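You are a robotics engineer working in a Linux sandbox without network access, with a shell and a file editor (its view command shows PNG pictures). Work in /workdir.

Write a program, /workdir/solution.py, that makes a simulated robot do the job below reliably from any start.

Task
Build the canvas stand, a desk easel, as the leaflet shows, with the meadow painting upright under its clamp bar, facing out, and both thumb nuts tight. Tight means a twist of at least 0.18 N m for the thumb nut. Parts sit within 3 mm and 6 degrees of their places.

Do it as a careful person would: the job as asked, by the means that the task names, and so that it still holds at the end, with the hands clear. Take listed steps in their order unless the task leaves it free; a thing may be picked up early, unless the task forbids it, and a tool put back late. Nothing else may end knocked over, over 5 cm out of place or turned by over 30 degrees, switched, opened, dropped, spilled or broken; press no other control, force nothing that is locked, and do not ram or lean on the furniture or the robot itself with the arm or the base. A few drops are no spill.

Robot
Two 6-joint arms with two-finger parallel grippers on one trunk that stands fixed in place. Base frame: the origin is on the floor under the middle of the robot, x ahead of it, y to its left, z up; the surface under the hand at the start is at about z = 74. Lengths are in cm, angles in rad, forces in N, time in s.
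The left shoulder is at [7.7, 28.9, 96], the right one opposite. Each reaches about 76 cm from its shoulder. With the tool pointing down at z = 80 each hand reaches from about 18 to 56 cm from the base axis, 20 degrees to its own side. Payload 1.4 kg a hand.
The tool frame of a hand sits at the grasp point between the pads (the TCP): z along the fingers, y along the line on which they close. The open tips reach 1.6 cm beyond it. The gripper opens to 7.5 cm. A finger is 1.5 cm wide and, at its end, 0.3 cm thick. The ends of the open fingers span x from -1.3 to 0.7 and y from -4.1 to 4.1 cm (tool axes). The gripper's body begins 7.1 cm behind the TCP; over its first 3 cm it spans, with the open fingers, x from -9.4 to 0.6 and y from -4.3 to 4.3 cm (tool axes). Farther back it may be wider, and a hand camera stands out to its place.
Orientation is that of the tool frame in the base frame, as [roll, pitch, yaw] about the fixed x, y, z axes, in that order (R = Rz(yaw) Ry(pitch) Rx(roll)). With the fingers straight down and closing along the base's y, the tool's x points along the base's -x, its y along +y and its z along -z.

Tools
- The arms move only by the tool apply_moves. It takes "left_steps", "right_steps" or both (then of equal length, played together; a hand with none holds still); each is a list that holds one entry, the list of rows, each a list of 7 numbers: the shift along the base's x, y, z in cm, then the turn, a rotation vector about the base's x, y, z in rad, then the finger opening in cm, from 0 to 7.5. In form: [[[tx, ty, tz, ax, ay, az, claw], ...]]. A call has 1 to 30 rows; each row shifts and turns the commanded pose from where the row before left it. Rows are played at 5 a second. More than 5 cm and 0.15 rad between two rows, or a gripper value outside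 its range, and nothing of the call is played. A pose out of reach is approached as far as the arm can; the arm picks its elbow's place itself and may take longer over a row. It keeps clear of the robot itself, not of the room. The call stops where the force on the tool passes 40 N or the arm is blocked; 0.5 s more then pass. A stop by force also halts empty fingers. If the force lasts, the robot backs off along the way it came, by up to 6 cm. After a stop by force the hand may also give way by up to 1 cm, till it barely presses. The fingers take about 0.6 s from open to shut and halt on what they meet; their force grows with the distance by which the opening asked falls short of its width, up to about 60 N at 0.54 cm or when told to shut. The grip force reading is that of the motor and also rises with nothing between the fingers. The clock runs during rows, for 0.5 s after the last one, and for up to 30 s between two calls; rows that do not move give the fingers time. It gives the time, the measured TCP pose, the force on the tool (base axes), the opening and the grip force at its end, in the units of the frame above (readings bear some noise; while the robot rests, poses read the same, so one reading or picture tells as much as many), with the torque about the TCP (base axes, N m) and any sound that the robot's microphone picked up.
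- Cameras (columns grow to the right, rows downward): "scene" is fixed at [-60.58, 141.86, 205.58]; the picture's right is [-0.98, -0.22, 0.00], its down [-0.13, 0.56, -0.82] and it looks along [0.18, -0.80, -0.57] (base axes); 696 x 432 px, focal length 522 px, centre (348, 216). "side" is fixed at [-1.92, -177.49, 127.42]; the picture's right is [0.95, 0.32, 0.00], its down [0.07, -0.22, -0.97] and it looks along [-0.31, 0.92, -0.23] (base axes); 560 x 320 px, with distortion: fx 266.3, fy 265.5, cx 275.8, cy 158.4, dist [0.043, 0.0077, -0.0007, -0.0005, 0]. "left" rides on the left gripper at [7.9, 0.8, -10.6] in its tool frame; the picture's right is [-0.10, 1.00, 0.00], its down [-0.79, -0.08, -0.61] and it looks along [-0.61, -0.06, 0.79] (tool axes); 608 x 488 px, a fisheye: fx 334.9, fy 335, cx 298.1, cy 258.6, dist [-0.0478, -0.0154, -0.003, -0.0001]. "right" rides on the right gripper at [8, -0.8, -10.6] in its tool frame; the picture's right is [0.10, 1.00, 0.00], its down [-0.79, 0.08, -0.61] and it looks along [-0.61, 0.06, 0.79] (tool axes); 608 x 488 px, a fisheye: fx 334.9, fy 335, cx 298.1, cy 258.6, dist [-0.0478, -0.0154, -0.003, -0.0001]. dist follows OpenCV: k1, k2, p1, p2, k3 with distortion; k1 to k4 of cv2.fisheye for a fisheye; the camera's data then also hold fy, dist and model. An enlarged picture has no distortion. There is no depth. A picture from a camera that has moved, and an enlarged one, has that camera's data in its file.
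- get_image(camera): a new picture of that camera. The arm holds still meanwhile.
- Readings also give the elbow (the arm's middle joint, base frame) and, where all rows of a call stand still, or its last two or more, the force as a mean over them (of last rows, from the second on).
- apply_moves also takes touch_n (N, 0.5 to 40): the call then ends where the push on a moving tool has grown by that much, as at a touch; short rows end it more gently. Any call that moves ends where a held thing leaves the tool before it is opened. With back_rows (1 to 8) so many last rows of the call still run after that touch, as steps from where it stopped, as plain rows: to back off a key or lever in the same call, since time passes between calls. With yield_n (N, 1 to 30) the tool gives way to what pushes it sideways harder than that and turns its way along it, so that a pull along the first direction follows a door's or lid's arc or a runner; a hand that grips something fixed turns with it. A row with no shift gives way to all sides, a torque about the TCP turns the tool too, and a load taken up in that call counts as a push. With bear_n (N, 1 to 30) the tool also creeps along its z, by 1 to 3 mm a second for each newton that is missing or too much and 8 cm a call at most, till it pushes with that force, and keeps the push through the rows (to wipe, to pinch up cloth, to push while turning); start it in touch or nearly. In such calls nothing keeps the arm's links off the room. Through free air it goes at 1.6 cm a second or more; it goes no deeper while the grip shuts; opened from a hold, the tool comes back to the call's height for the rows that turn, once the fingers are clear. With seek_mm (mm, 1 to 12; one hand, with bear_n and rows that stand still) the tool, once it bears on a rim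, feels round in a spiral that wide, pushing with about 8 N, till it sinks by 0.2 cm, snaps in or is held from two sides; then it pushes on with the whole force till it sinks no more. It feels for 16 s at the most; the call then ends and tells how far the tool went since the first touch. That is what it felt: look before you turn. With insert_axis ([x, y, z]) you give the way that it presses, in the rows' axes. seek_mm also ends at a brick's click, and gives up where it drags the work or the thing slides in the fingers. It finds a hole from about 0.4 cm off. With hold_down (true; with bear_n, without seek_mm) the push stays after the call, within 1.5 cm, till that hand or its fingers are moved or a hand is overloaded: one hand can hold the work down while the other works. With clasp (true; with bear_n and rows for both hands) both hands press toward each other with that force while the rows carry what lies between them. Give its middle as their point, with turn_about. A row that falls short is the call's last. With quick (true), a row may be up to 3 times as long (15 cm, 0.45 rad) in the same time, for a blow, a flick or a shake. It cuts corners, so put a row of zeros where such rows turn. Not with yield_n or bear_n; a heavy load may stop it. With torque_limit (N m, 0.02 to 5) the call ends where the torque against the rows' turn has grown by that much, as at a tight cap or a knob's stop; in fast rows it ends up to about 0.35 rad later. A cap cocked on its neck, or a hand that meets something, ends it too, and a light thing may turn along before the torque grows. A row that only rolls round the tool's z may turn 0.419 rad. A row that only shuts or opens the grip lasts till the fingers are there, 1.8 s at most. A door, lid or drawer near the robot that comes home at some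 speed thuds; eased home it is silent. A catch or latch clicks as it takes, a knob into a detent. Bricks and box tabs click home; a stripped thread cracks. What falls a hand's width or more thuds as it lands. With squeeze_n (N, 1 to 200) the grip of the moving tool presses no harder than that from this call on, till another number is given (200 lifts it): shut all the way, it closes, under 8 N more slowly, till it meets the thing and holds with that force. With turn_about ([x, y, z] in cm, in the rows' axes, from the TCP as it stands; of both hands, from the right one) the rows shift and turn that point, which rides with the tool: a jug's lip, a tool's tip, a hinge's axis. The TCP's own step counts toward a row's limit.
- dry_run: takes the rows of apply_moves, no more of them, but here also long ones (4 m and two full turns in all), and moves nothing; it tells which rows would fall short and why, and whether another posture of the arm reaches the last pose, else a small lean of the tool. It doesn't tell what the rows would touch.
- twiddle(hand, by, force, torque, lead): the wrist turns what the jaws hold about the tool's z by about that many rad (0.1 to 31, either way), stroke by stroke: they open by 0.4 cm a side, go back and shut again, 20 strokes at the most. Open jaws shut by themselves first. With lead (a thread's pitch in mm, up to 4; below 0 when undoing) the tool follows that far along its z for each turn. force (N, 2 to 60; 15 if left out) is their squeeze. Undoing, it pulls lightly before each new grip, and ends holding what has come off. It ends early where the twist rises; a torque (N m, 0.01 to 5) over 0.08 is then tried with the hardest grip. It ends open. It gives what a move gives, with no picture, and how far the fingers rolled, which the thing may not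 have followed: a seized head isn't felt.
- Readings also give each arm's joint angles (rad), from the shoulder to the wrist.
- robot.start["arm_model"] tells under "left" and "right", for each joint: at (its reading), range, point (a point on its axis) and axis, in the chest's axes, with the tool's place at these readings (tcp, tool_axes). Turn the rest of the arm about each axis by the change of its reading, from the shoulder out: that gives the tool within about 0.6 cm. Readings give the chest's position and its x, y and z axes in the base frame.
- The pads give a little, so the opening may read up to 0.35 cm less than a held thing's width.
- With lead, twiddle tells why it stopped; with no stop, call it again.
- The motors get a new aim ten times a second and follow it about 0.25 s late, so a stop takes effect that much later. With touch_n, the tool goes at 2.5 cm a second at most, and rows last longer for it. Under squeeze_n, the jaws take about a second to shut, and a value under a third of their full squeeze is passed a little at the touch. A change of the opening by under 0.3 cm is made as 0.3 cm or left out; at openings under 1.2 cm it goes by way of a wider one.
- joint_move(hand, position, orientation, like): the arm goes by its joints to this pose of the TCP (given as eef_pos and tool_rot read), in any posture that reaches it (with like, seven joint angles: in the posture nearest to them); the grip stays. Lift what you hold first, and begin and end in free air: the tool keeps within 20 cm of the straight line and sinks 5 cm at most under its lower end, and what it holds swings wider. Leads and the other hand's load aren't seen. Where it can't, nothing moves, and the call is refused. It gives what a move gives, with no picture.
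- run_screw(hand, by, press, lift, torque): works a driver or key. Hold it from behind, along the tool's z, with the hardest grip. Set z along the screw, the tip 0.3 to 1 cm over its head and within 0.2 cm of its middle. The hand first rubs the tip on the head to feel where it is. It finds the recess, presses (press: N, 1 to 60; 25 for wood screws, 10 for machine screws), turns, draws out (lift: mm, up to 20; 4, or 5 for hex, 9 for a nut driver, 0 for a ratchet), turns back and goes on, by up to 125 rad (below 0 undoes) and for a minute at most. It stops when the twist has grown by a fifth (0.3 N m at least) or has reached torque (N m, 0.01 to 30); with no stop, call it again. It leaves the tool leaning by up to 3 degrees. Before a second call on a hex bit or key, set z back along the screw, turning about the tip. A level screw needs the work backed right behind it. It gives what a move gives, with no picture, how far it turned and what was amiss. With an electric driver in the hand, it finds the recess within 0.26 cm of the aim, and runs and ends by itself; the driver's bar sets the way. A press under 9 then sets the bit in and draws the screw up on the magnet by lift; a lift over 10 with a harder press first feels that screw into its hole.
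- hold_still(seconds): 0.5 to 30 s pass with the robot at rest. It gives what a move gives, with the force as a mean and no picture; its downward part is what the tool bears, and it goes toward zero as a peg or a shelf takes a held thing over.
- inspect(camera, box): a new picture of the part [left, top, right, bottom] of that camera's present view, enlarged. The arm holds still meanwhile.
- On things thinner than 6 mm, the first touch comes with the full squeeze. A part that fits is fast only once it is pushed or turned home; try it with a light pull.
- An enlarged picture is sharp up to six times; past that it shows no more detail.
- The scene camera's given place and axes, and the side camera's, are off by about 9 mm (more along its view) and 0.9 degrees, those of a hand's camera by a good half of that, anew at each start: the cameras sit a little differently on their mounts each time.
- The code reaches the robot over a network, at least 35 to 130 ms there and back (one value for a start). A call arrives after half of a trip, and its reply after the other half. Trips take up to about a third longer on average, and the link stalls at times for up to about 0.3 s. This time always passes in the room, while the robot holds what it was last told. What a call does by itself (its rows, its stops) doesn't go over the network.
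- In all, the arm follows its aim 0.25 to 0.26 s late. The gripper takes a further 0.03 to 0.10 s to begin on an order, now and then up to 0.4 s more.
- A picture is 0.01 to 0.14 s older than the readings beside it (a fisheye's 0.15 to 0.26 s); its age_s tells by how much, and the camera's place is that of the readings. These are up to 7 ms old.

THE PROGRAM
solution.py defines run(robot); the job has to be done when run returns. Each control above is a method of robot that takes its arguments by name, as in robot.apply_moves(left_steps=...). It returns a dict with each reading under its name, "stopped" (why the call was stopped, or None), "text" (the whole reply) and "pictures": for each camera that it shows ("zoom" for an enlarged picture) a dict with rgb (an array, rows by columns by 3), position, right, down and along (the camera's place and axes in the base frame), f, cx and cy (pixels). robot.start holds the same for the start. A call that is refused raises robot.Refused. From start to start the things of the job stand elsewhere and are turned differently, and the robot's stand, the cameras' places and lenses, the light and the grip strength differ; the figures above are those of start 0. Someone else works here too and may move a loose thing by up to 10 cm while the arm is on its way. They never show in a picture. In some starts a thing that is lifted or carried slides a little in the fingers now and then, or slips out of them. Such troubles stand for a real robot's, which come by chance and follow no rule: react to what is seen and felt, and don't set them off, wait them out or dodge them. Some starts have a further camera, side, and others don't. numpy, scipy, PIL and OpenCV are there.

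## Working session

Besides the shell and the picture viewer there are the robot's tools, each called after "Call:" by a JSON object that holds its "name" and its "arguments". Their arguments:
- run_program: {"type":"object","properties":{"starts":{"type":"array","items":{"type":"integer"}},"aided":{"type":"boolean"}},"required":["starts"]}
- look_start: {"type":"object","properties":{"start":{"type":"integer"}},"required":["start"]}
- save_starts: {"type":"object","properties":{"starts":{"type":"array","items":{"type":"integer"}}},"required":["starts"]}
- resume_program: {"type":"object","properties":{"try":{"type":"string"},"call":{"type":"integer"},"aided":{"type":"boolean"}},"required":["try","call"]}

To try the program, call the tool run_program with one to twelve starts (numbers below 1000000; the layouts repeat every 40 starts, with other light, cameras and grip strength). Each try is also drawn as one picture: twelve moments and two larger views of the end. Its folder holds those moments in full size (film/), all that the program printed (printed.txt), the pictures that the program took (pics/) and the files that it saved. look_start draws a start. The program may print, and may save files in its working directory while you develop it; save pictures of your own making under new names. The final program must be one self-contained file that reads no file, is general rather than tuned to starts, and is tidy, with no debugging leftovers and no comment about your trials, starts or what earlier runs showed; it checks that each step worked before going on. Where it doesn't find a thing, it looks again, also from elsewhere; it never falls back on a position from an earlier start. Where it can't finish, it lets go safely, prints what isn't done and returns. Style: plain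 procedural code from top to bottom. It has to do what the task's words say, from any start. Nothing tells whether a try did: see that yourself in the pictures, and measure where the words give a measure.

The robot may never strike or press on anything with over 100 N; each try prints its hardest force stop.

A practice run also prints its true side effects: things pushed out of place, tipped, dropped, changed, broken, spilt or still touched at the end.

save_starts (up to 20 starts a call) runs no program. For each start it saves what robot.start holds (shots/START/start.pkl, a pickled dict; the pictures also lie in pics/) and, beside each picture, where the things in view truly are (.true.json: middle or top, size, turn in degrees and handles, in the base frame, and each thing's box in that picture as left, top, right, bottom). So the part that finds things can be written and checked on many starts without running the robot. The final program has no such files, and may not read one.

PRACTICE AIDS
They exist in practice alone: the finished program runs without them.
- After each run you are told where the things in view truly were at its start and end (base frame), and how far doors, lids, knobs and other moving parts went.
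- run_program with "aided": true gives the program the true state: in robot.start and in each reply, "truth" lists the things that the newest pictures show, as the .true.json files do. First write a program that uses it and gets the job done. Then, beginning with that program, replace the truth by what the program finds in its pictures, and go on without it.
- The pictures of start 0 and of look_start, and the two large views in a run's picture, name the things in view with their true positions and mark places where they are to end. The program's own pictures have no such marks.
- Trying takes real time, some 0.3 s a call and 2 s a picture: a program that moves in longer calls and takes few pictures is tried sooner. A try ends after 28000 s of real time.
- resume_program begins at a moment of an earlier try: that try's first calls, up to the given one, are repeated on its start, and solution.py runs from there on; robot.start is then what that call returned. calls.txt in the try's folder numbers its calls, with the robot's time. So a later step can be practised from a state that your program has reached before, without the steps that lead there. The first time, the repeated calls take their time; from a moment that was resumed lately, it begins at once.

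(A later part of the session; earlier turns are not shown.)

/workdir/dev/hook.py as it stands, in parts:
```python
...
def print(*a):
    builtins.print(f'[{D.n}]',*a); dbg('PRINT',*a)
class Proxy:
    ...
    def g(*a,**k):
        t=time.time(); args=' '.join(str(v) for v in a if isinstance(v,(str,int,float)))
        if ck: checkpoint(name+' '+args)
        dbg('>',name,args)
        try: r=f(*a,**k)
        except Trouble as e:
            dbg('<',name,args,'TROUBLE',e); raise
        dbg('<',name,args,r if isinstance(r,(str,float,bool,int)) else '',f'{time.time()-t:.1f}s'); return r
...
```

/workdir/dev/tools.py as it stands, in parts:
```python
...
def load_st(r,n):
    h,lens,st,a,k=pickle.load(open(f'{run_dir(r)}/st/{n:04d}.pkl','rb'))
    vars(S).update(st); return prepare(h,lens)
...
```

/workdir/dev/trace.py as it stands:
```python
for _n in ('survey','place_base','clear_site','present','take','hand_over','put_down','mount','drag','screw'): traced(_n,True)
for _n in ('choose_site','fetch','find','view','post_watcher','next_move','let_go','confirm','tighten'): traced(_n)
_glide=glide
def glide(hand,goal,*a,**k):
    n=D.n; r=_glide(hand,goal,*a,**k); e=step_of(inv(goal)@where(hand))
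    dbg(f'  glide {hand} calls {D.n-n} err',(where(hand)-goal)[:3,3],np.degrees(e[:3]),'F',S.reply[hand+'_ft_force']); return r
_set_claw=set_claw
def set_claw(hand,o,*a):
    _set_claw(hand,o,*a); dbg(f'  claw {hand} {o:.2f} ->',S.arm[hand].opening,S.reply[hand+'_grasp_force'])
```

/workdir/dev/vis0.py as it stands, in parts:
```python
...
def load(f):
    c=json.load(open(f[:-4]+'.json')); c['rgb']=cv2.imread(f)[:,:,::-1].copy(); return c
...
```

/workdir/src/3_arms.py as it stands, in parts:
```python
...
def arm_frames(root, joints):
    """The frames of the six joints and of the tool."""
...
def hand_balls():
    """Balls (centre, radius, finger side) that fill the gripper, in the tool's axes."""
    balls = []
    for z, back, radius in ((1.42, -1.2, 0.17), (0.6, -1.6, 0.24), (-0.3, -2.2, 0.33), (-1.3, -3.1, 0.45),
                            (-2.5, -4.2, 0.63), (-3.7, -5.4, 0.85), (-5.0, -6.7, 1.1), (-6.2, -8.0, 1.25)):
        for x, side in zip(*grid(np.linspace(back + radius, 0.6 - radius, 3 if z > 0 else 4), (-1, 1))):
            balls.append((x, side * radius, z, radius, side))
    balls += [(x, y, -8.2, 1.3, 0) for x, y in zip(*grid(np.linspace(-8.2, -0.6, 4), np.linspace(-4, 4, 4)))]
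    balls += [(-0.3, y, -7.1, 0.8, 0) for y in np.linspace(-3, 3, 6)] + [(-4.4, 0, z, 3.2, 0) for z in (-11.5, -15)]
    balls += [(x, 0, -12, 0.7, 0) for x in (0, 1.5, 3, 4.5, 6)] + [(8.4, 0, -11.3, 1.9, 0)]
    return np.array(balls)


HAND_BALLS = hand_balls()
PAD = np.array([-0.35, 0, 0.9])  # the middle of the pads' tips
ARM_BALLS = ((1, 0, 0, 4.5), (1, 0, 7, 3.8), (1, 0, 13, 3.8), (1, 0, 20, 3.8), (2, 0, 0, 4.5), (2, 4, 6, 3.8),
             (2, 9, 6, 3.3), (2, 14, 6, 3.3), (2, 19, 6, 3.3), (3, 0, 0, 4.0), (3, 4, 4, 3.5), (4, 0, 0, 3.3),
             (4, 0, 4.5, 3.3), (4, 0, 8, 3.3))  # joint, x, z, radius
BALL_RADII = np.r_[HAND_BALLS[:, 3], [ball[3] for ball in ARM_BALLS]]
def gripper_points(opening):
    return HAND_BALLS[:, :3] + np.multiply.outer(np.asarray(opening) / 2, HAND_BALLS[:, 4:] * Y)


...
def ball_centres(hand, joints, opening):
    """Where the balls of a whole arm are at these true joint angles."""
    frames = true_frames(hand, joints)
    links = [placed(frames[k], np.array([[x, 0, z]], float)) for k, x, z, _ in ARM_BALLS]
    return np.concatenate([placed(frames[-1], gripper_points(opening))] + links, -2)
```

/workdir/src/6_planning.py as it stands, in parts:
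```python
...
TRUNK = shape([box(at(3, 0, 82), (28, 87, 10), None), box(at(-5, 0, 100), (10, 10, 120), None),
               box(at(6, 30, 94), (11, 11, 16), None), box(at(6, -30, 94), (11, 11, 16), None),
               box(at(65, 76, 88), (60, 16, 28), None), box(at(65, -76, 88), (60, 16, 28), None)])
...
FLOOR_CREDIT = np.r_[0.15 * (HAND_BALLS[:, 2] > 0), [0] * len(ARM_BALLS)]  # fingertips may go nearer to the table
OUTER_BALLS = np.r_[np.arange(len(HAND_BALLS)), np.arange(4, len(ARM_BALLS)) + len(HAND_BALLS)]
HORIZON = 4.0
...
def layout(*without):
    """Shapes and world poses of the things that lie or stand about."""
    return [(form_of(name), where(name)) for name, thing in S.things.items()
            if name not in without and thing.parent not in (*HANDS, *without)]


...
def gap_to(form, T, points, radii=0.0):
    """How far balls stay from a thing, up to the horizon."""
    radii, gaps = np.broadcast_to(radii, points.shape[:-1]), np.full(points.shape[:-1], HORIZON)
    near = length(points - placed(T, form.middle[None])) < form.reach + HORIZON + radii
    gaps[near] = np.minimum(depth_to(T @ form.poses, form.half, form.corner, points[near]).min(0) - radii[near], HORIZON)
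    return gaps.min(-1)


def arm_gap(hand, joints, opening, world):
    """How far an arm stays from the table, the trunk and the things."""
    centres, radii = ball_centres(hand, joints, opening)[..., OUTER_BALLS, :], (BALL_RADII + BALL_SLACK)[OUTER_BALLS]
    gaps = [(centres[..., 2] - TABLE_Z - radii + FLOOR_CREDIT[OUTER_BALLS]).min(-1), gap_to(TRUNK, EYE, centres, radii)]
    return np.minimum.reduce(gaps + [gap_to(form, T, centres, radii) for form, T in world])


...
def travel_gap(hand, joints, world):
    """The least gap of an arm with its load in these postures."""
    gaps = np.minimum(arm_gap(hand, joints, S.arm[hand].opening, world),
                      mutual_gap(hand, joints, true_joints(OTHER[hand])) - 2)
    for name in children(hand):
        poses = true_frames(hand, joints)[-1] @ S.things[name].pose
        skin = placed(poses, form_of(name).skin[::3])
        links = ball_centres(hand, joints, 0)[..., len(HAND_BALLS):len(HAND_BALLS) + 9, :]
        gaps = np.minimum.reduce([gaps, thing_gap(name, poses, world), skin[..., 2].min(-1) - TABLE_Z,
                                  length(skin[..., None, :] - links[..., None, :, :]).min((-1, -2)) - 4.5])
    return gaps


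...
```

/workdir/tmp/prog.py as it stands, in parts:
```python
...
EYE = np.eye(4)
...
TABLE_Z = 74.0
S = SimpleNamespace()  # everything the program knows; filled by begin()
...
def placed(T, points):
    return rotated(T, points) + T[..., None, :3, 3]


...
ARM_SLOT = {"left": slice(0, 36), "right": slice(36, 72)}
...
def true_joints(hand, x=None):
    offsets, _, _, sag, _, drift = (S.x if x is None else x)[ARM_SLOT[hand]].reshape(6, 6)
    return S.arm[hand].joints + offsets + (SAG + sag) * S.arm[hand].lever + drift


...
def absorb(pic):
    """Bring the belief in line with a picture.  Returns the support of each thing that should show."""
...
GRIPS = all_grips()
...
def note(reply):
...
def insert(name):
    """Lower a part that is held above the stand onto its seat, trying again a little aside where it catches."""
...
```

View /workdir/tmp/b.png

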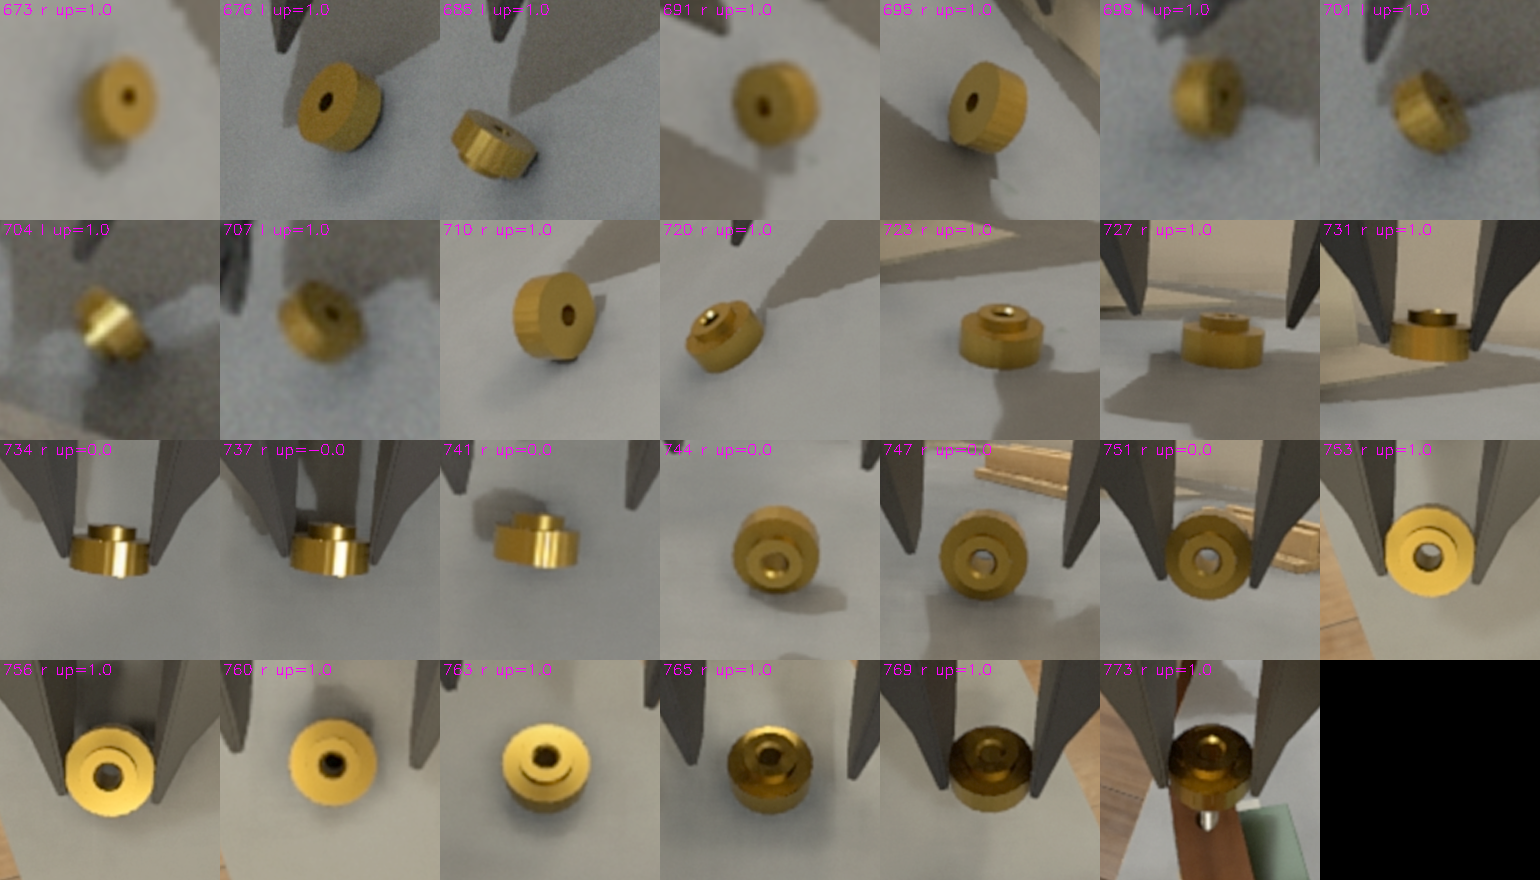

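```bash
cd /workdir; cp -r src tmp/src_v24; cat dev/simall.sh; cat dev/sim.py 2>/dev/null | head -120
```

```text
export OMP_NUM_THREADS=1 OPENBLAS_NUM_THREADS=1; cd /workdir
L=${@:-$(seq 0 39)}
echo $L | tr ' ' '\n' | xargs -P 2 -n 2 python3 dev/simplan.py > tmp/s0.txt 2>&1; sort -n tmp/s0.txt | sed 's/upright/up/g; s/backrail/back/g; s/headrail/head/g; s/clampbar/clamp/g; s/painting/pt/g'
```

```bash
cd /workdir; cat dev/simplan.py
```

```text
# plan-only simulation with true poses
import sys; sys.path.insert(0,'/workdir/dev')
from tools import *
LOG=[]
def setup(s):
    begin(load_start(s)); tp=truth_poses(s)
    for n,T in tp.items(): put(n,'table',T,np.zeros((6,6)))
    pts=np.vstack([placed(T,form_of(n).skin) for n,T in tp.items()])
    lo=np.minimum(pts.min(0)-1.5,38); hi=pts.max(0)+1.5
    S.grey_votes=((S.floor[:,0]>lo[0])&(S.floor[:,0]<max(hi[0],lo[0]+55))&(S.floor[:,1]>min(lo[1],-57))&(S.floor[:,1]<max(hi[1],57)))*1.0
    return lo[0]
def grab(hand,name,k):
    g=GRIPS[KINDS[name]]; put(name,hand,where(hand)@inv(g.pose[k]),np.zeros((6,6))); S.arm[hand].opening=g.width[k]
def take(hand,name,way,k):
    grab(hand,name,k); LOG.append(f'{hand[0].upper()}:{name}'+(f'~{way}' if name=='painting' and way else ''))
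def put_down(name,spot):
    put(name,'table',spot,np.zeros((6,6))); LOG[-1]+='>'
def hand_over(name,T,twin,k):
    grab(OTHER[holder(name)],name,k); LOG[-1]+='^'
def find(name):
    if name not in S.things: raise Trouble('unknown')
def drag(name):
    plan=G.plan_drag(name)
    put(name,'table',plan[2]@where(name),np.zeros((6,6))); LOG.append(f'{plan[0][0].upper()}:{name}:drag{plan[2][:2,3].round()}t{np.degrees(np.arccos(-plan[1][2,2])):.0f}>')
G.take,G.put_down,G.find,G.hand_over,G.drag=take,put_down,find,hand_over,drag
def sim(s):
    LOG.clear(); t=time.time(); edge=setup(s); bad=[]
    try: G.place_base()
    except Trouble as e:
        bad.append(f'base: {e}')
        if S.site is None: print(s,bad); return
        put('base','table',S.site,np.zeros((6,6)))
    for n in SEATS:
        try: G.fetch(n,lambda h,g: seat_cost(h,n,where('base'),layout(n),g))
        except Trouble as e: bad.append(f'{e} {middle_of(n)[:2]}')
        put(n,'base',where('base')@SEATS[n][0],np.zeros((6,6)))
    print(s,f'edge {edge:.0f} site',S.site[:2,3],round(np.degrees(np.arctan2(S.site[1,0],S.site[0,0]))),' '.join(l.replace(' ','') for l in LOG if l[-1] in '>^' or '~' in l),f'{time.time()-t:.0f}s',bad,flush=True)
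if __name__=='__main__':
    for s in sys.argv[1:]: sim(int(s))
```

```bash
cd /workdir; python3 - <<'E'
import re
p='src/3_arms.py'; s=open(p).read()
s=s.replace("""    for z, back, radius in ((1.42, -1.2, 0.17), (0.6, -1.6, 0.24), (-0.3, -2.2, 0.33), (-1.3, -3.1, 0.45),
                            (-2.5, -4.2, 0.63), (-3.7, -5.4, 0.85), (-5.0, -6.7, 1.1), (-6.2, -8.0, 1.25)):""",
"""    for z, back, radius in ((1.42, -1.1, 0.17), (0.6, -1.6, 0.24), (-0.3, -2.2, 0.33), (-1.3, -3.1, 0.45),
                            (-2.5, -4.2, 0.63), (-3.7, -5.4, 0.85), (-5.0, -6.9, 1.1), (-6.6, -9.9, 1.25)):""")
s=s.replace("""ARM_BALLS = ((1, 0, 0, 4.5), (1, 0, 7, 3.8), (1, 0, 13, 3.8), (1, 0, 20, 3.8), (2, 0, 0, 4.5), (2, 4, 6, 3.8),
             (2, 9, 6, 3.3), (2, 14, 6, 3.3), (2, 19, 6, 3.3), (3, 0, 0, 4.0), (3, 4, 4, 3.5), (4, 0, 0, 3.3),
             (4, 0, 4.5, 3.3), (4, 0, 8, 3.3))  # joint, x, z, radius""",
"""ARM_BALLS = ((1, 0, 0, 4.5), (1, 0, 7, 3.8), (1, 0, 14, 4.0), (1, 0, 18, 4.0), (1, 0, 22, 4.2), (2, 0, 0, 5.0),
             (2, 4, 1, 4.3), (2, 4, 6, 3.8), (2, 9, 4, 4.5), (2, 14, 5, 4.0), (2, 19, 6, 3.5), (3, 0, 0, 4.0),
             (3, 4, 4, 3.5), (4, 0, 0, 3.3), (4, 0, 4.5, 3.3), (4, 0, 8, 3.3))  # joint, x, z, radius""")
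open(p,'w').write(s)
p='src/6_planning.py'; s=open(p).read()
s=s.replace("""OUTER_BALLS = np.r_[np.arange(len(HAND_BALLS)), np.arange(4, len(ARM_BALLS)) + len(HAND_BALLS)]""",
"""OUTER_BALLS = np.r_[np.arange(len(HAND_BALLS)), np.arange(2, len(ARM_BALLS)) + len(HAND_BALLS)]""")
s=s.replace("""    gaps = [(centres[..., 2] - TABLE_Z - radii + FLOOR_CREDIT[OUTER_BALLS]).min(-1), gap_to(TRUNK, EYE, centres, radii)]
""","""    as_read = arm_frames(S.arm[hand].root, joints - S.x[ARM_SLOT[hand]][:6])[-1]  # the robot's own guard goes by this
    gaps = [(centres[..., 2] - TABLE_Z - radii + FLOOR_CREDIT[OUTER_BALLS]).min(-1), gap_to(TRUNK, EYE, centres, radii),
            gap_to(TRUNK, EYE, placed(as_read, gripper_points(opening)), HAND_BALLS[:, 3] + 0.5)]
""")
s=s.replace("len(HAND_BALLS):len(HAND_BALLS) + 9, :]","len(HAND_BALLS):len(HAND_BALLS) + 11, :]")
open(p,'w').write(s)
E
bash dev/build.sh; python3 - <<'E'
import sys; sys.path.insert(0,'/workdir/dev')
from tools import *
print({k:len(g.cost) for k,g in GRIPS.items()})
log={n:rep for n,name,kw,rep in pickle.load(open('runs/024_start6/log.pkl','rb'))}
load_st('024_start6',390)
for n in (389,392,393,444,446):
    note(log[n]); c=ball_centres('right',true_joints('right'),0)
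    print(n,np.array([min(gap_to(f,T,c[k][None,None],BALL_RADII[k])[0] for f,T in layout('clamp bar')) for k in range(90,len(c))]).round(1))
log={n:rep for n,name,kw,rep in pickle.load(open('runs/024_start16/log.pkl','rb'))}
G.absorb(load_st('024_start16',648))
for n in (647,649,650):
    note(log[n]); c=ball_centres('right',true_joints('right'),4.2); print(n,(c[:,2]-BALL_RADII-74).min().round(2),np.array([min(gap_to(f,T,c[k][None,None],BALL_RADII[k])[0] for f,T in layout('head rail')) for k in range(90,len(c))]).round(1))
E
time bash dev/simall.sh | cut -c1-260
```

```text
{'base': 44, 'upright': 292, 'ledge': 428, 'back rail': 332, 'clamp bar': 258, 'head rail': 269, 'nut': 83, 'cup': 108, 'painting': 348}
389 [4.  4.  4.  4.  2.3 1.9 3.2 4.  4.  4.  4.  4.  4.  4.  4.  4. ]
392 [4.  4.  4.  3.8 1.3 0.6 1.8 4.  4.  4.  4.  4.  4.  4.  4.  4. ]
393 [4.  4.  4.  3.6 1.  0.3 1.2 4.  4.  4.  4.  4.  4.  4.  4.  4. ]
444 [4.  4.  4.  3.8 1.3 0.6 2.3 4.  4.  4.  4.  4.  4.  4.  4.  4. ]
446 [4.  4.  4.  3.6 1.  0.3 1.7 4.  4.  4.  4.  4.  4.  4.  4.  4. ]
647 0.23 [4.  4.  4.  4.  4.  1.4 0.5 3.8 1.  4.  4.  4.  4.  4.  4.  4. ]
649 -0.02 [4.  4.  4.  4.  3.9 1.2 0.2 3.3 0.8 4.  4.  4.  4.  4.  4.  4. ]
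650 -0.0 [ 4.   4.   4.   4.   3.7  0.9 -0.1  3.   0.7  4.   4.   4.   4.   4.   4.   4. ]
0 edge 19 site [ 41. -14.] 113 L:base> R:base> L:up1^ R:up2^ L:ledge^^ R:pt~1 R:nut1> 21s []
1 edge 17 site [ 42.5 -10. ] 113 R:nut2> L:base> R:base> L:up1^ L:up2^ L:ledge:drag[4.16.]t17> R:ledge^ R:back^ L:nut1> 33s []
2 edge 34 site [ 45.5 -14. ] 90 R:nut1> L:base> R:base> L:up1^ L:up2^ R:pt~6 R:nut2> 19s []
3 edge 24 site [ 39.5 -20. ] 113 R:back> R:base> R:base> R:up1^ R:up2^ R:ledge^ R:pt~2 R:nut1> 21s []
4 edge 23 site [ 47. -10.] 113 R:base> L:up1^ R:up2^ L:ledge^^ R:back^ R:nut1> 22s []
5 edge 32 site [ 45.5 -14. ] 104 R:back> R:base> L:up1^ L:up2^ L:ledge^^ R:pt~6 R:nut1> 23s []
6 edge 31 site [ 42.5 -24. ] 97 R:head> R:nut1> L:base> R:base> L:up1^ L:up2^ L:ledge> R:ledge^ R:pt~1 R:clamp:drag[-14.10.]t47> R:clamp:drag[-7.4.]t28> R:clamp^ L:nut2> 33s []
7 edge 26 site [ 39.5 -10. ] 104 R:back> L:base> R:base> L:up1^ L:up2^ L:ledge^ R:nut1> 20s []
8 edge 28 site [41. 22.] 76 L:up1> R:up2> L:base> L:base> L:up1^ R:up2^ L:ledge:drag[-5.-25.]t33> L:ledge:drag[-4.-2.]t29> L:back^ R:pt^ 27s []
9 edge 34 site [ 50. -24.] 104 R:head> R:base> L:up1^ L:up2^ R:pt~5 17s []
10 edge 33 site [ 44. -24.] 90 R:back> R:clamp> R:base> R:base> L:up1^ L:up2^ R:pt~4 20s []
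11 edge 25 site [42.5 12. ] 90 L:up1> R:up2> R:base> L:base> L:ledge^ R:pt~1 L:nut1> R:nut2> 26s []
12 edge 23 site [ 38. -10.] 113 R:back> R:base> L:up1^ L:up2^ L:ledge^^ 23s []
13 edge 29 site [ 41. -26.] 97 R:back> L:clamp> R:base> R:up1^ L:up2^ L:ledge^^ R:back^ R:pt~3 23s []
14 edge 28 site [ 41. -12.] 104 R:back> L:base> R:base> L:up1^ R:up2^ R:pt~4 L:nut2:drag[-5.2.]t57> L:nut2> 35s []
15 edge 38 site [ 48.5 -28. ] 90 L:base:drag[-8.1.]t39> R:back> R:clamp> R:head> R:base> L:up1^ L:up2^ L:ledge^^ R:pt~3 L:cup> 28s []
16 edge 35 site [ 44. -16.] 90 R:back> R:base> L:up2^ L:ledge^ R:pt~1 R:head:drag[-20.0.]t48> L:nut2> 21s []
17 ['base: the place for the base could not be cleared']
18 edge 24 site [ 44. -10.] 113 R:back> R:base> L:up1^ R:up2^ L:ledge^^ R:back^ 21s []
19 edge 22 site [ 38. -18.] 104 R:back> R:clamp> R:base> L:up1^ L:up2^ L:ledge^^ R:nut1> 26s []
20 edge 27 site [ 41. -24.] 104 R:clamp> R:head> R:base> L:up1^ L:up2^ L:ledge^^ R:back^ R:pt~2 L:nut2> 25s []
21 edge 29 site [42.5 12. ] 67 L:nut1> L:base> L:up1^ L:up2> L:ledge> L:ledge^ L:back:drag[-8.3.]t43> R:pt^ 29s []
22 edge 32 site [44. 12.] 83 L:up2> L:nut1> R:base> L:base> L:up1^ L:ledge^ R:pt~2 L:nut2> 19s []
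23 edge 24 site [ 39.5 -10. ] 113 R:clamp> L:base> R:base> L:up1^ L:up2^ R:ledge^ R:back^ R:pt~3 18s []
24 edge 21 site [ 44. -10.] 113 R:nut2> L:base> R:base> L:up1^ R:up2^ R:back^ R:pt~1 R:head:drag[-4.-2.]t33> 25s []
25 edge 23 site [ 41. -14.] 104 R:clamp> L:base> R:base> L:up1^ L:up2^ L:ledge^^ R:pt~2 L:nut2:drag[-6.-2.]t55> R:nut2> 34s []
26 edge 33 site [ 48.5 -18. ] 113 R:clamp> R:head> R:base> L:up1^ L:up2^ R:back^ R:pt~4 19s []
27 edge 32 site [45.5 12. ] 76 L:nut2> L:base> L:base> L:up1^ L:up2> L:ledge> L:ledge^ L:pt^^ 26s []
28 edge 28 site [ 42.5 -10. ] 113 R:base> L:base> L:up1^ L:up2^ L:ledge^^ R:back^ R:pt~4 L:nut2> 18s []
29 edge 34 site [47. 28.] 83 L:up1> L:up2> L:ledge> L:base> L:base> L:ledge^ L:back^ R:pt^ R:clamp^ L:head^ 19s []
30 edge 27 site [ 44. -20.] 104 R:back> R:clamp> L:base> R:base> L:up1^ L:up2^ L:ledge^^ R:back^ R:pt~2 23s []
31 edge 27 site [41. 10.] 67 L:up2> R:base> L:base> L:up1^ L:up2> L:ledge^ L:back^ R:pt~1^^ L:nut1> 27s []
32 edge 24 site [ 39.5 -10. ] 113 R:base> L:up1^ R:up2^ L:ledge^^ R:pt~2 L:nut1> 20s []
33 edge 23 site [ 44. -18.] 104 R:base> L:up1^ R:up2^ R:ledge^ R:pt~1 16s []
34 edge 31 site [41. 14.] 90 L:up1> L:up2> R:base> L:ledge^ R:pt~1^^ L:nut1> 24s []
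35 edge 27 site [41. 10.] 67 L:up2> L:back> R:base> L:base> L:up1^ L:ledge^ R:pt^ R:nut2:drag[-4.-2.]t56> R:nut2> 33s []
36 edge 29 site [42.5 28. ] 76 L:ledge> R:base> L:base> L:up1^ R:up2^ L:ledge^ R:pt~1^^^ R:head^ R:nut2> 29s []
37 edge 33 site [ 44. -12.] 97 R:back> R:base> L:up1^ L:up2^ L:ledge> R:pt~4 R:nut1> 23s []
38 edge 22 site [ 39.5 -10. ] 104 R:base> L:up1^ L:up2^ L:ledge^^ R:back^ L:nut1> 19s []
39 edge 30 site [ 44. -12.] 113 R:clamp> R:nut1> L:base> R:base> L:up1^ L:up2^ R:pt~2 20s []
real	8m10.307s
user	14m58.815s
sys	0m36.346s
```

```bash
cd /workdir && ls src dev && wc -l src/*.py && cat dev/build.sh && cat src/1_geometry.py src/2_shapes.py
```

```text
dev:
base.py
build.sh
bundle.py
c1.py
c2.py
crop.py
f1.py
f2.py
hook.py
kin.py
lg.sh
m1.py
m2.py
m3.py
m4.py
m5.py
m6.py
mkck.py
mont.py
old_probe.py
ov.py
replay.py
simall.sh
simplan.py
t1.py
t2.py
t3.py
t4.py
tools.py
trace.py
truth.py
vis0.py

src:
1_geometry.py
2_shapes.py
3_arms.py
4_estimate.py
5_vision.py
6_planning.py
6b_grips.py
7_motion.py
8_steps.py
8b_mount.py
8c_screw.py
9_main.py
   127 src/1_geometry.py
   202 src/2_shapes.py
    80 src/3_arms.py
   133 src/4_estimate.py
   379 src/5_vision.py
   132 src/6_planning.py
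   207 src/6b_grips.py
   128 src/7_motion.py
   474 src/8_steps.py
   198 src/8b_mount.py
    83 src/8c_screw.py
    74 src/9_main.py
  2217 total
#!/bin/bash
# build.sh [extra.py] [RUN CALL]
cd /workdir && cat $(LC_ALL=C ls src/[0-9]*.py) > tmp/prog.py && cat tmp/prog.py dev/hook.py dev/trace.py > solution.py
[ -n "$1" ] && [ "$1" != "-" ] && cat "$1" >> solution.py
[ -n "$2" ] && echo "RESUME=('$(basename $(ls -d runs/$2*))',$3)" >> solution.py
python3 -m py_compile solution.py
"""Build the canvas stand with the meadow painting in it.

The hand cameras find the parts by fitting their shapes to the pictures; the same fits calibrate
both arms.  A small planner picks arms, grasps and paths.  Every step is checked by sight or feel.
Lengths are in cm, angles in rad, forces in N; poses are 4 x 4 matrices and may come in stacks.
"""
from contextlib import suppress
from copy import deepcopy
from types import SimpleNamespace

import cv2
import numpy as np
from scipy.spatial.transform import Rotation

PI = np.pi
EYE = np.eye(4)
HANDS = ("left", "right")
OTHER = {"left": "right", "right": "left"}
SIDE = {"left": 1, "right": -1}
TABLE_Z = 74.0

S = SimpleNamespace()  # everything the program knows; filled by begin()


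class Trouble(Exception):
    """A step did not work out; the text says what went wrong."""


# ------------------------------------------------------------------------------------ geometry

def length(v):
    return np.sqrt((np.asarray(v) ** 2).sum(-1))


def unit(v):
    return np.asarray(v) / (length(v)[..., None] + 1e-12)


def dot(a, b):
    return (a * b).sum(-1)


def skew(v):
    return np.cross(np.eye(3), np.asarray(v)[..., None, :])


def nudge(step):
    """Pose from six numbers: a rotation vector and a shift."""
    step = np.asarray(step, float)
    angle = length(step[..., :3])[..., None, None]
    K = skew(unit(step[..., :3]))
    T = np.zeros(step.shape[:-1] + (4, 4))
    T[..., :3, :3] = np.eye(3) + np.sin(angle) * K + (1 - np.cos(angle)) * (K @ K)
    T[..., :3, 3] = step[..., 3:]
    T[..., 3, 3] = 1
    return T


def step_of(T):
    """The six numbers that nudge() turns into this pose."""
    turn = Rotation.from_matrix(T[..., :3, :3].reshape(-1, 3, 3)).as_rotvec()
    return np.concatenate([turn.reshape(T.shape[:-2] + (3,)), T[..., :3, 3]], -1)


def at(x=0.0, y=0.0, z=0.0):
    place = np.stack(np.broadcast_arrays(x, y, z), -1)
    T = np.tile(EYE, place.shape[:-1] + (1, 1))
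    T[..., :3, 3] = place
    return T


def turn(axis, angle):
    """Rotation about the x, y or z axis (0, 1 or 2)."""
    i, j = (axis + 1) % 3, (axis + 2) % 3
    T = np.tile(EYE, np.shape(angle) + (1, 1))
    T[..., i, i] = T[..., j, j] = np.cos(angle)
    T[..., j, i] = np.sin(angle)
    T[..., i, j] = -T[..., j, i]
    return T


def inv(T):
    out = np.array(T)
    out[..., :3, :3] = np.swapaxes(T[..., :3, :3], -1, -2)
    out[..., :3, 3] = -(out[..., :3, :3] @ T[..., :3, 3:])[..., 0]
    return out


def rotated(T, vectors):
    return vectors @ np.swapaxes(T[..., :3, :3], -1, -2)


def placed(T, points):
    return rotated(T, points) + T[..., None, :3, 3]


def adjoint(T):
    """Carries a small step from the axes of T to the axes that T is given in."""
    R = T[:3, :3]
    return np.block([[R, np.zeros((3, 3))], [skew(T[:3, 3]) @ R, R]])


def aimed(place, z, x):
    """Pose whose z points along z, with its x as near to x as can be."""
    place, z, x = np.broadcast_arrays(place, unit(z), x)
    x = unit(x - z * dot(x, z)[..., None])
    T = np.tile(EYE, z.shape[:-1] + (1, 1))
    T[..., :3, :] = np.stack([x, np.cross(z, x), z, place], -1)
    return T


def between(A, B, share):
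    """Poses on the straight way from A to B."""
    return A @ nudge(np.multiply.outer(share, step_of(inv(A) @ B)))


def apart(A, B):
    """Distance and angle between poses."""
    step = step_of(inv(A) @ B)
    return length(step[..., 3:]), length(step[..., :3])


def grid(*ranges):
    """Every combination of the values, as one flat array for each range."""
    return [a.ravel() for a in np.meshgrid(*ranges, indexing="ij")]


# ------------------------------------------------------------------------------------ the things

# Colours as (brightness, red over green, green over blue) in logarithms, relative to the table.
COLOURS = {
    "table": ((-0.15, 0.02, 0.03), (0.35, 0.06, 0.08)),
    "wood": ((0.10, 0.22, 0.41), (0.42, 0.065, 0.11)),
    "walnut": ((-0.62, 0.42, 0.33), (0.42, 0.10, 0.14)),
    "green": ((-0.35, -0.22, 0.25), (0.45, 0.08, 0.10)),
    "brass": ((-0.20, 0.26, 0.92), (0.55, 0.10, 0.21)),
    "meadow": ((-0.30, -0.17, 0.76), (0.45, 0.12, 0.23)),
    "sky": ((0.00, -0.20, -0.15), (0.40, 0.09, 0.09)),
    "paper": ((0.60, 0.04, 0.08), (0.25, 0.06, 0.08)),
    "dark": ((-1.30, 0.00, 0.00), (0.35, 0.10, 0.12)),
}
CLASSES = list(COLOURS) + ["pale", None]
ZERO = np.zeros(3)
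X, Y, Z = np.eye(3)


def line(a, b, out, face, other=ZERO, radius=0.0, colour=None, gap=0.9):
    """Samples along an edge: centre, tangent, outward, the two face normals, radius, colour."""
    a, b = np.array(a, float), np.array(b, float)
    count = int(np.clip(length(b - a) / gap + 1, 2, 16))
    rim = min(0.25, 0.25 * length(b - a)) * unit(b - a)
    return [np.r_[p, unit(b - a), out, face, other, radius, CLASSES.index(colour)]
            for p in np.linspace(a + rim, b - rim, count)]


def circle(centre, radius, face, outward, colour, round_off=0.0, count=20):
    """Samples round the outer (outward 1) or the inner (outward -1) rim of a flat face."""
    rows = []
    for a in np.arange(count) * 2 * PI / count:
        ray = np.array([np.cos(a), np.sin(a), 0])
        wall = ray if outward > 0 and not round_off else ZERO
        rows.append(np.r_[centre + radius * ray, np.cross(Z, ray), outward * ray, face, wall, round_off,
                          CLASSES.index(colour)])
    return rows


def moved(rows, T):
    rows = np.array(rows)
    vectors = rotated(T, rows[:, 3:15].reshape(-1, 3)).reshape(-1, 12)
    return list(np.hstack([placed(T, rows[:, :3]), vectors, rows[:, 15:]]))


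def box(T, size, colour, bevel=0.03):
    half, rows = np.array(size) / 2, []
    for k, a, b in zip(*grid(range(3), (-1, 1), (-1, 1))):
        along, face, other = np.eye(3)[k], a * np.eye(3)[k - 1], b * np.eye(3)[k - 2]
        mid = (face + other) * (half - bevel)
        rows += line(mid - along * half, mid + along * half, unit(face + other), face, other, bevel, colour)
    return SimpleNamespace(pose=T, half=half, corner=0.0, rows=moved(rows, T))


def drum(low, high, radius, colour):
    rows = circle(high * Z, radius, Z, 1, colour) + circle(low * Z, radius, -Z, 1, colour)
    if radius < 0.5:
        rows = []
    for face, other in ((X, Y), (Y, -X), (-X, -Y), (-Y, X)):
        rows += line(low * Z, high * Z, unit(face + other), face, other, radius, colour, 0.5)
    half = np.array([radius, radius, (high - low) / 2])
    return SimpleNamespace(pose=at(z=(low + high) / 2), half=half, corner=radius, rows=rows)


def square_hole(T, wide, deep, colour, face=Z):
    rows = []
    for out, along in ((X, Y), (-X, Y), (Y, X), (-Y, X)):
        half = np.array([wide, deep, 0]) / 2
        rows += line((-out - along) * half, (-out + along) * half, out, face, colour=colour, gap=0.5)
    return moved(rows, T)


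def depth_to(poses, half, corner, points):
    """Signed distance of points (..., n, 3) from each of k solids, as (..., k, n)."""
    local = np.abs(placed(inv(poses), points[..., None, :, :])) - half[:, None]
    a, b = local[..., 0] + corner[:, None], local[..., 1] + corner[:, None]
    flat = np.hypot(np.maximum(a, 0), np.maximum(b, 0)) + np.minimum(np.maximum(a, b), 0) - corner[:, None]
    tall = local[..., 2]
    return np.hypot(np.maximum(flat, 0), np.maximum(tall, 0)) + np.minimum(np.maximum(flat, tall), 0)


def shape(solids, marks=(), lies=(EYE,), twins=(EYE,), flip=None):
    """A rigid thing.  lies: the ways it can rest on the table, the usual one first;
    twins: the turns that leave it unchanged; flip: a turn that leaves it looking much the same."""
    form = SimpleNamespace(poses=np.array([s.pose for s in solids]), half=np.array([s.half for s in solids]),
                           corner=np.array([s.corner for s in solids]), twins=np.array(twins), flip=flip)
    rows = np.array([row for s in solids for row in s.rows])
    tips = rows[:, :3] + rows[:, 15:16] * unit(rows[:, 9:12] + rows[:, 12:15])
    form.skin = tips
    for k in (9, 12):
        beyond = tips + 0.2 * rows[:, k:k + 3] - 0.1 * rows[:, 21 - k:24 - k]
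        keep = depth_to(form.poses, form.half, form.corner, beyond).min(0) > 0
        rows, tips = rows[keep], tips[keep]
    rows = np.vstack([rows, *marks])
    form.centre, form.tangent, form.out, form.face, form.other = rows[:, :15].reshape(-1, 5, 3).swapaxes(0, 1)
    form.radius, form.colour = rows[:, 15], rows[:, 16].astype(int)
    form.middle = (form.skin.min(0) + form.skin.max(0)) / 2
    form.reach = length(form.skin - form.middle).max()
    form.lies = []
    for way in lies:
        middle = rotated(way, form.middle)
        form.lies.append(at(-middle[0], -middle[1], TABLE_Z - rotated(way, form.skin)[:, 2].min()) @ way)
    return form


def bar(size, offset, hole, colour, extra=(), **traits):
    """A cross bar; its origin is on the underside, midway between the two holes."""
    marks = []
    for x, (z, face) in ((x, top) for x in (-6, 6) for top in ((size[2], Z), (0, -Z))):
        if len(hole) == 2:
            marks += square_hole(at(x, 0, z), *hole, colour, face)
        else:
            marks += circle(np.array([x, 0, z]), hole[0] / 2, face, -1, colour, count=10)
    return shape([box(at(0, offset, size[2] / 2), size, colour), *extra], marks, **traits)


LEAN = np.radians(10)
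RISE = at(0, 2.7, 6.2) @ turn(0, -LEAN)  # midway between the socket mouths, z along the uprights
RING = at(7.5, -5.68, 2.0)
REST_FLOOR = 0.8  # the painting stands this high in its rest
HALF_TURN = turn(2, PI)
ROLLS = turn(0, np.array([0, PI, PI / 2, -PI / 2]))
SPINS = turn(2, np.arange(24) * PI / 12)
LEAFLET_SHEET = at(0, -9.5, 0.2) @ turn(0, -PI / 6)


def finger_outline():
    """The edges of the open fingers that the hand's own camera sees against the table."""
    outer = ((0.54, 0.37, 1.35), (0.56, 0.62, -0.1), (0.58, 0.78, -1.15), (0.6, 1.33, -2.55), (0.63, 2.26, -4.85))
    inner = ((-1.17, 0.07, 1.1), (-1.5, 0.02, 0.45), (-2.85, 0.08, -1.2), (-4.2, 0.18, -2.6))
    rows = []
    for side in (-1, 1):
        for corners, out in ((outer, side * Y), (inner, -side * Y)):
            corners = (np.array(corners) + 3.75 * Y) * (1, side, 1)
            for a, b in zip(corners, corners[1:]):
                rows += line(a, b, out, X, colour="dark", gap=0.3)
        rows += line((0.52, 3.8 * side, 1.5), (0.52, 4.05 * side, 1.5), Z, X, colour="dark")
    return rows


def all_shapes():
    sockets = [box(RISE @ at(x, 0, -2.3), (3.6, 2.7, 4.6), "wood", 0.08) for x in (-6, 6)]
    mouths = square_hole(RISE @ at(-6), 2.08, 1.28, "wood") + square_hole(RISE @ at(6), 2.08, 1.28, "wood")
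    ring = [row for way in (1, -1) for row in circle(RING[:3, 3] + 0.3 * Z, 2.25, Z, way, "brass", 0.25)]
    # A long outward vector marks a soft border: it is judged by its colours and not fitted as an edge.
    scenery = (line((-8, -0.8, 7.3), (8, -0.8, 7.3), 5 * Z, -Y, colour="meadow", gap=1.5)
               + line((-8, -0.8, 13), (3, -0.8, 13), 4 * Z, -Y, colour="sky", gap=1.5)
               + line((-9, -0.8, 1), (-9, -0.8, 6), -1.5 * X, -Y, colour="meadow", gap=0.6)
               + line((9, -0.8, 1), (9, -0.8, 6), 1.5 * X, -Y, colour="meadow", gap=0.6))
    return {
        "base": shape([box(at(z=1), (22, 17, 2), "wood", 0.15), *sockets], mouths + ring, flip=HALF_TURN),
        "upright": shape([box(at(z=6), (2, 1.2, 12), "wood", 0.08), box(at(z=16.35), (1.4, 1.2, 8.7), "wood", 0.08),
                          drum(20.7, 23.1, 0.3, None)], lies=[turn(0, -PI / 2), turn(1, PI / 2)],
                         twins=(EYE, HALF_TURN), flip=at(z=20.7) @ turn(0, PI)),
        "ledge": bar((20, 5.2, 1.4), -1.3, (2.08, 1.28), "walnut", lies=ROLLS, flip=at(y=-2.6) @ HALF_TURN,
                     extra=[box(at(0, -3.58, 1.75), (20, 0.64, 0.7), "walnut", 0.1)]),
        "back rail": bar((15.6, 2.7, 1.8), 0, (1.48, 1.28), "wood", lies=ROLLS[[0, 2]],
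                         twins=(EYE, HALF_TURN)),
        "clamp bar": bar((15.6, 5.1, 1.4), -1.2, (1.48, 1.28), "green", lies=ROLLS, flip=at(y=-2.4) @ HALF_TURN,
                         extra=[box(at(0, y, -0.3), (15.6, 0.45, 0.6), "green") for y in (1.12, -3.52)]),
        "head rail": bar((15.6, 2.4, 1.2), 0, (0.8,), "walnut", lies=ROLLS[[0, 2]], twins=(EYE, HALF_TURN)),
        "nut": shape([drum(0.4, 1.4, 1.3, "brass"), drum(0, 0.4, 0.8, "brass")],
                     circle(1.4 * Z, 0.33, Z, -1, None, count=8) + circle(ZERO, 0.33, -Z, -1, None, count=8),
                     lies=ROLLS[:3], twins=SPINS),
        "cup": shape([drum(0, 4.2, 1.85, "pale")], circle(4.2 * Z, 1.52, Z, -1, "pale"), lies=ROLLS[:3], twins=SPINS),
        "painting": shape([box(at(z=6.5), (18, 1.6, 13), None, 0.05)], scenery, lies=ROLLS[[0, 3, 2]]),
        "rest": shape([box(at(z=0.4), (12, 6, 0.8), "wood", 0.12)]
                      + [box(at(0, y, 1.8), (11, 1.0, 2), "wood", 0.12) for y in (-1.4, 1.4)]),
        "fingers": shape([box(at(-4.4, 0, -8.1), (10, 10, 2), None)], finger_outline()),
        "leaflet": shape([box(LEAFLET_SHEET @ at(0, 0.2, 15.05), (42, 0.4, 30.1), "paper")]),
    }


SHAPES = all_shapes()
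KINDS = {"leaflet": "leaflet", "base": "base", "painting": "painting", "rest": "rest", "ledge": "ledge",
         "clamp bar": "clamp bar", "upright 1": "upright", "upright 2": "upright", "back rail": "back rail",
         "head rail": "head rail", "cup": "cup", "nut 1": "nut", "nut 2": "nut"}
UPRIGHTS = ("upright 1", "upright 2")
BARS = ("ledge", "back rail", "clamp bar", "head rail")
NUTS = ("nut 1", "nut 2")

SOCKET_DEPTH = 3.6
SHOULDER, NECK, STUD = np.array([12, 20.7, 23.1]) - SOCKET_DEPTH  # the steps of an upright, over its socket
PAINTING_TOP = 14.3
THREAD = 0.7  # a nut slides down its stud to this height before the thread takes it
PIVOT = at(z=-SOCKET_DEPTH / 2)
LEANING = RISE @ PIVOT @ turn(0, -0.033) @ inv(PIVOT)  # the uprights sink back as far as their sockets allow
# Where each part ends up on the base, and the heights over that place at which it meets a closer fit.
SEATS = {
    "upright 1": (RISE @ at(-6, 0, -SOCKET_DEPTH), [SOCKET_DEPTH]),
    "upright 2": (RISE @ at(6, 0, -SOCKET_DEPTH), [SOCKET_DEPTH]),
    "ledge": (RISE, [STUD, NECK, SHOULDER]),
    "back rail": (LEANING @ at(z=SHOULDER), [STUD - SHOULDER, NECK - SHOULDER]),
    "painting": (RISE @ at(0, -2.2, 1.4), [0.7]),
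    "clamp bar": (LEANING @ at(z=PAINTING_TOP), [STUD - PAINTING_TOP, NECK - PAINTING_TOP]),
    "head rail": (LEANING @ at(z=NECK), [STUD - NECK]),
    "nut 1": (LEANING @ at(-6, 0, NECK + 1.2), [STUD - NECK - 1.2]),
    "nut 2": (LEANING @ at(6, 0, NECK + 1.2), [STUD - NECK - 1.2]),
    "cup": (RING, [0.6]),
}
```

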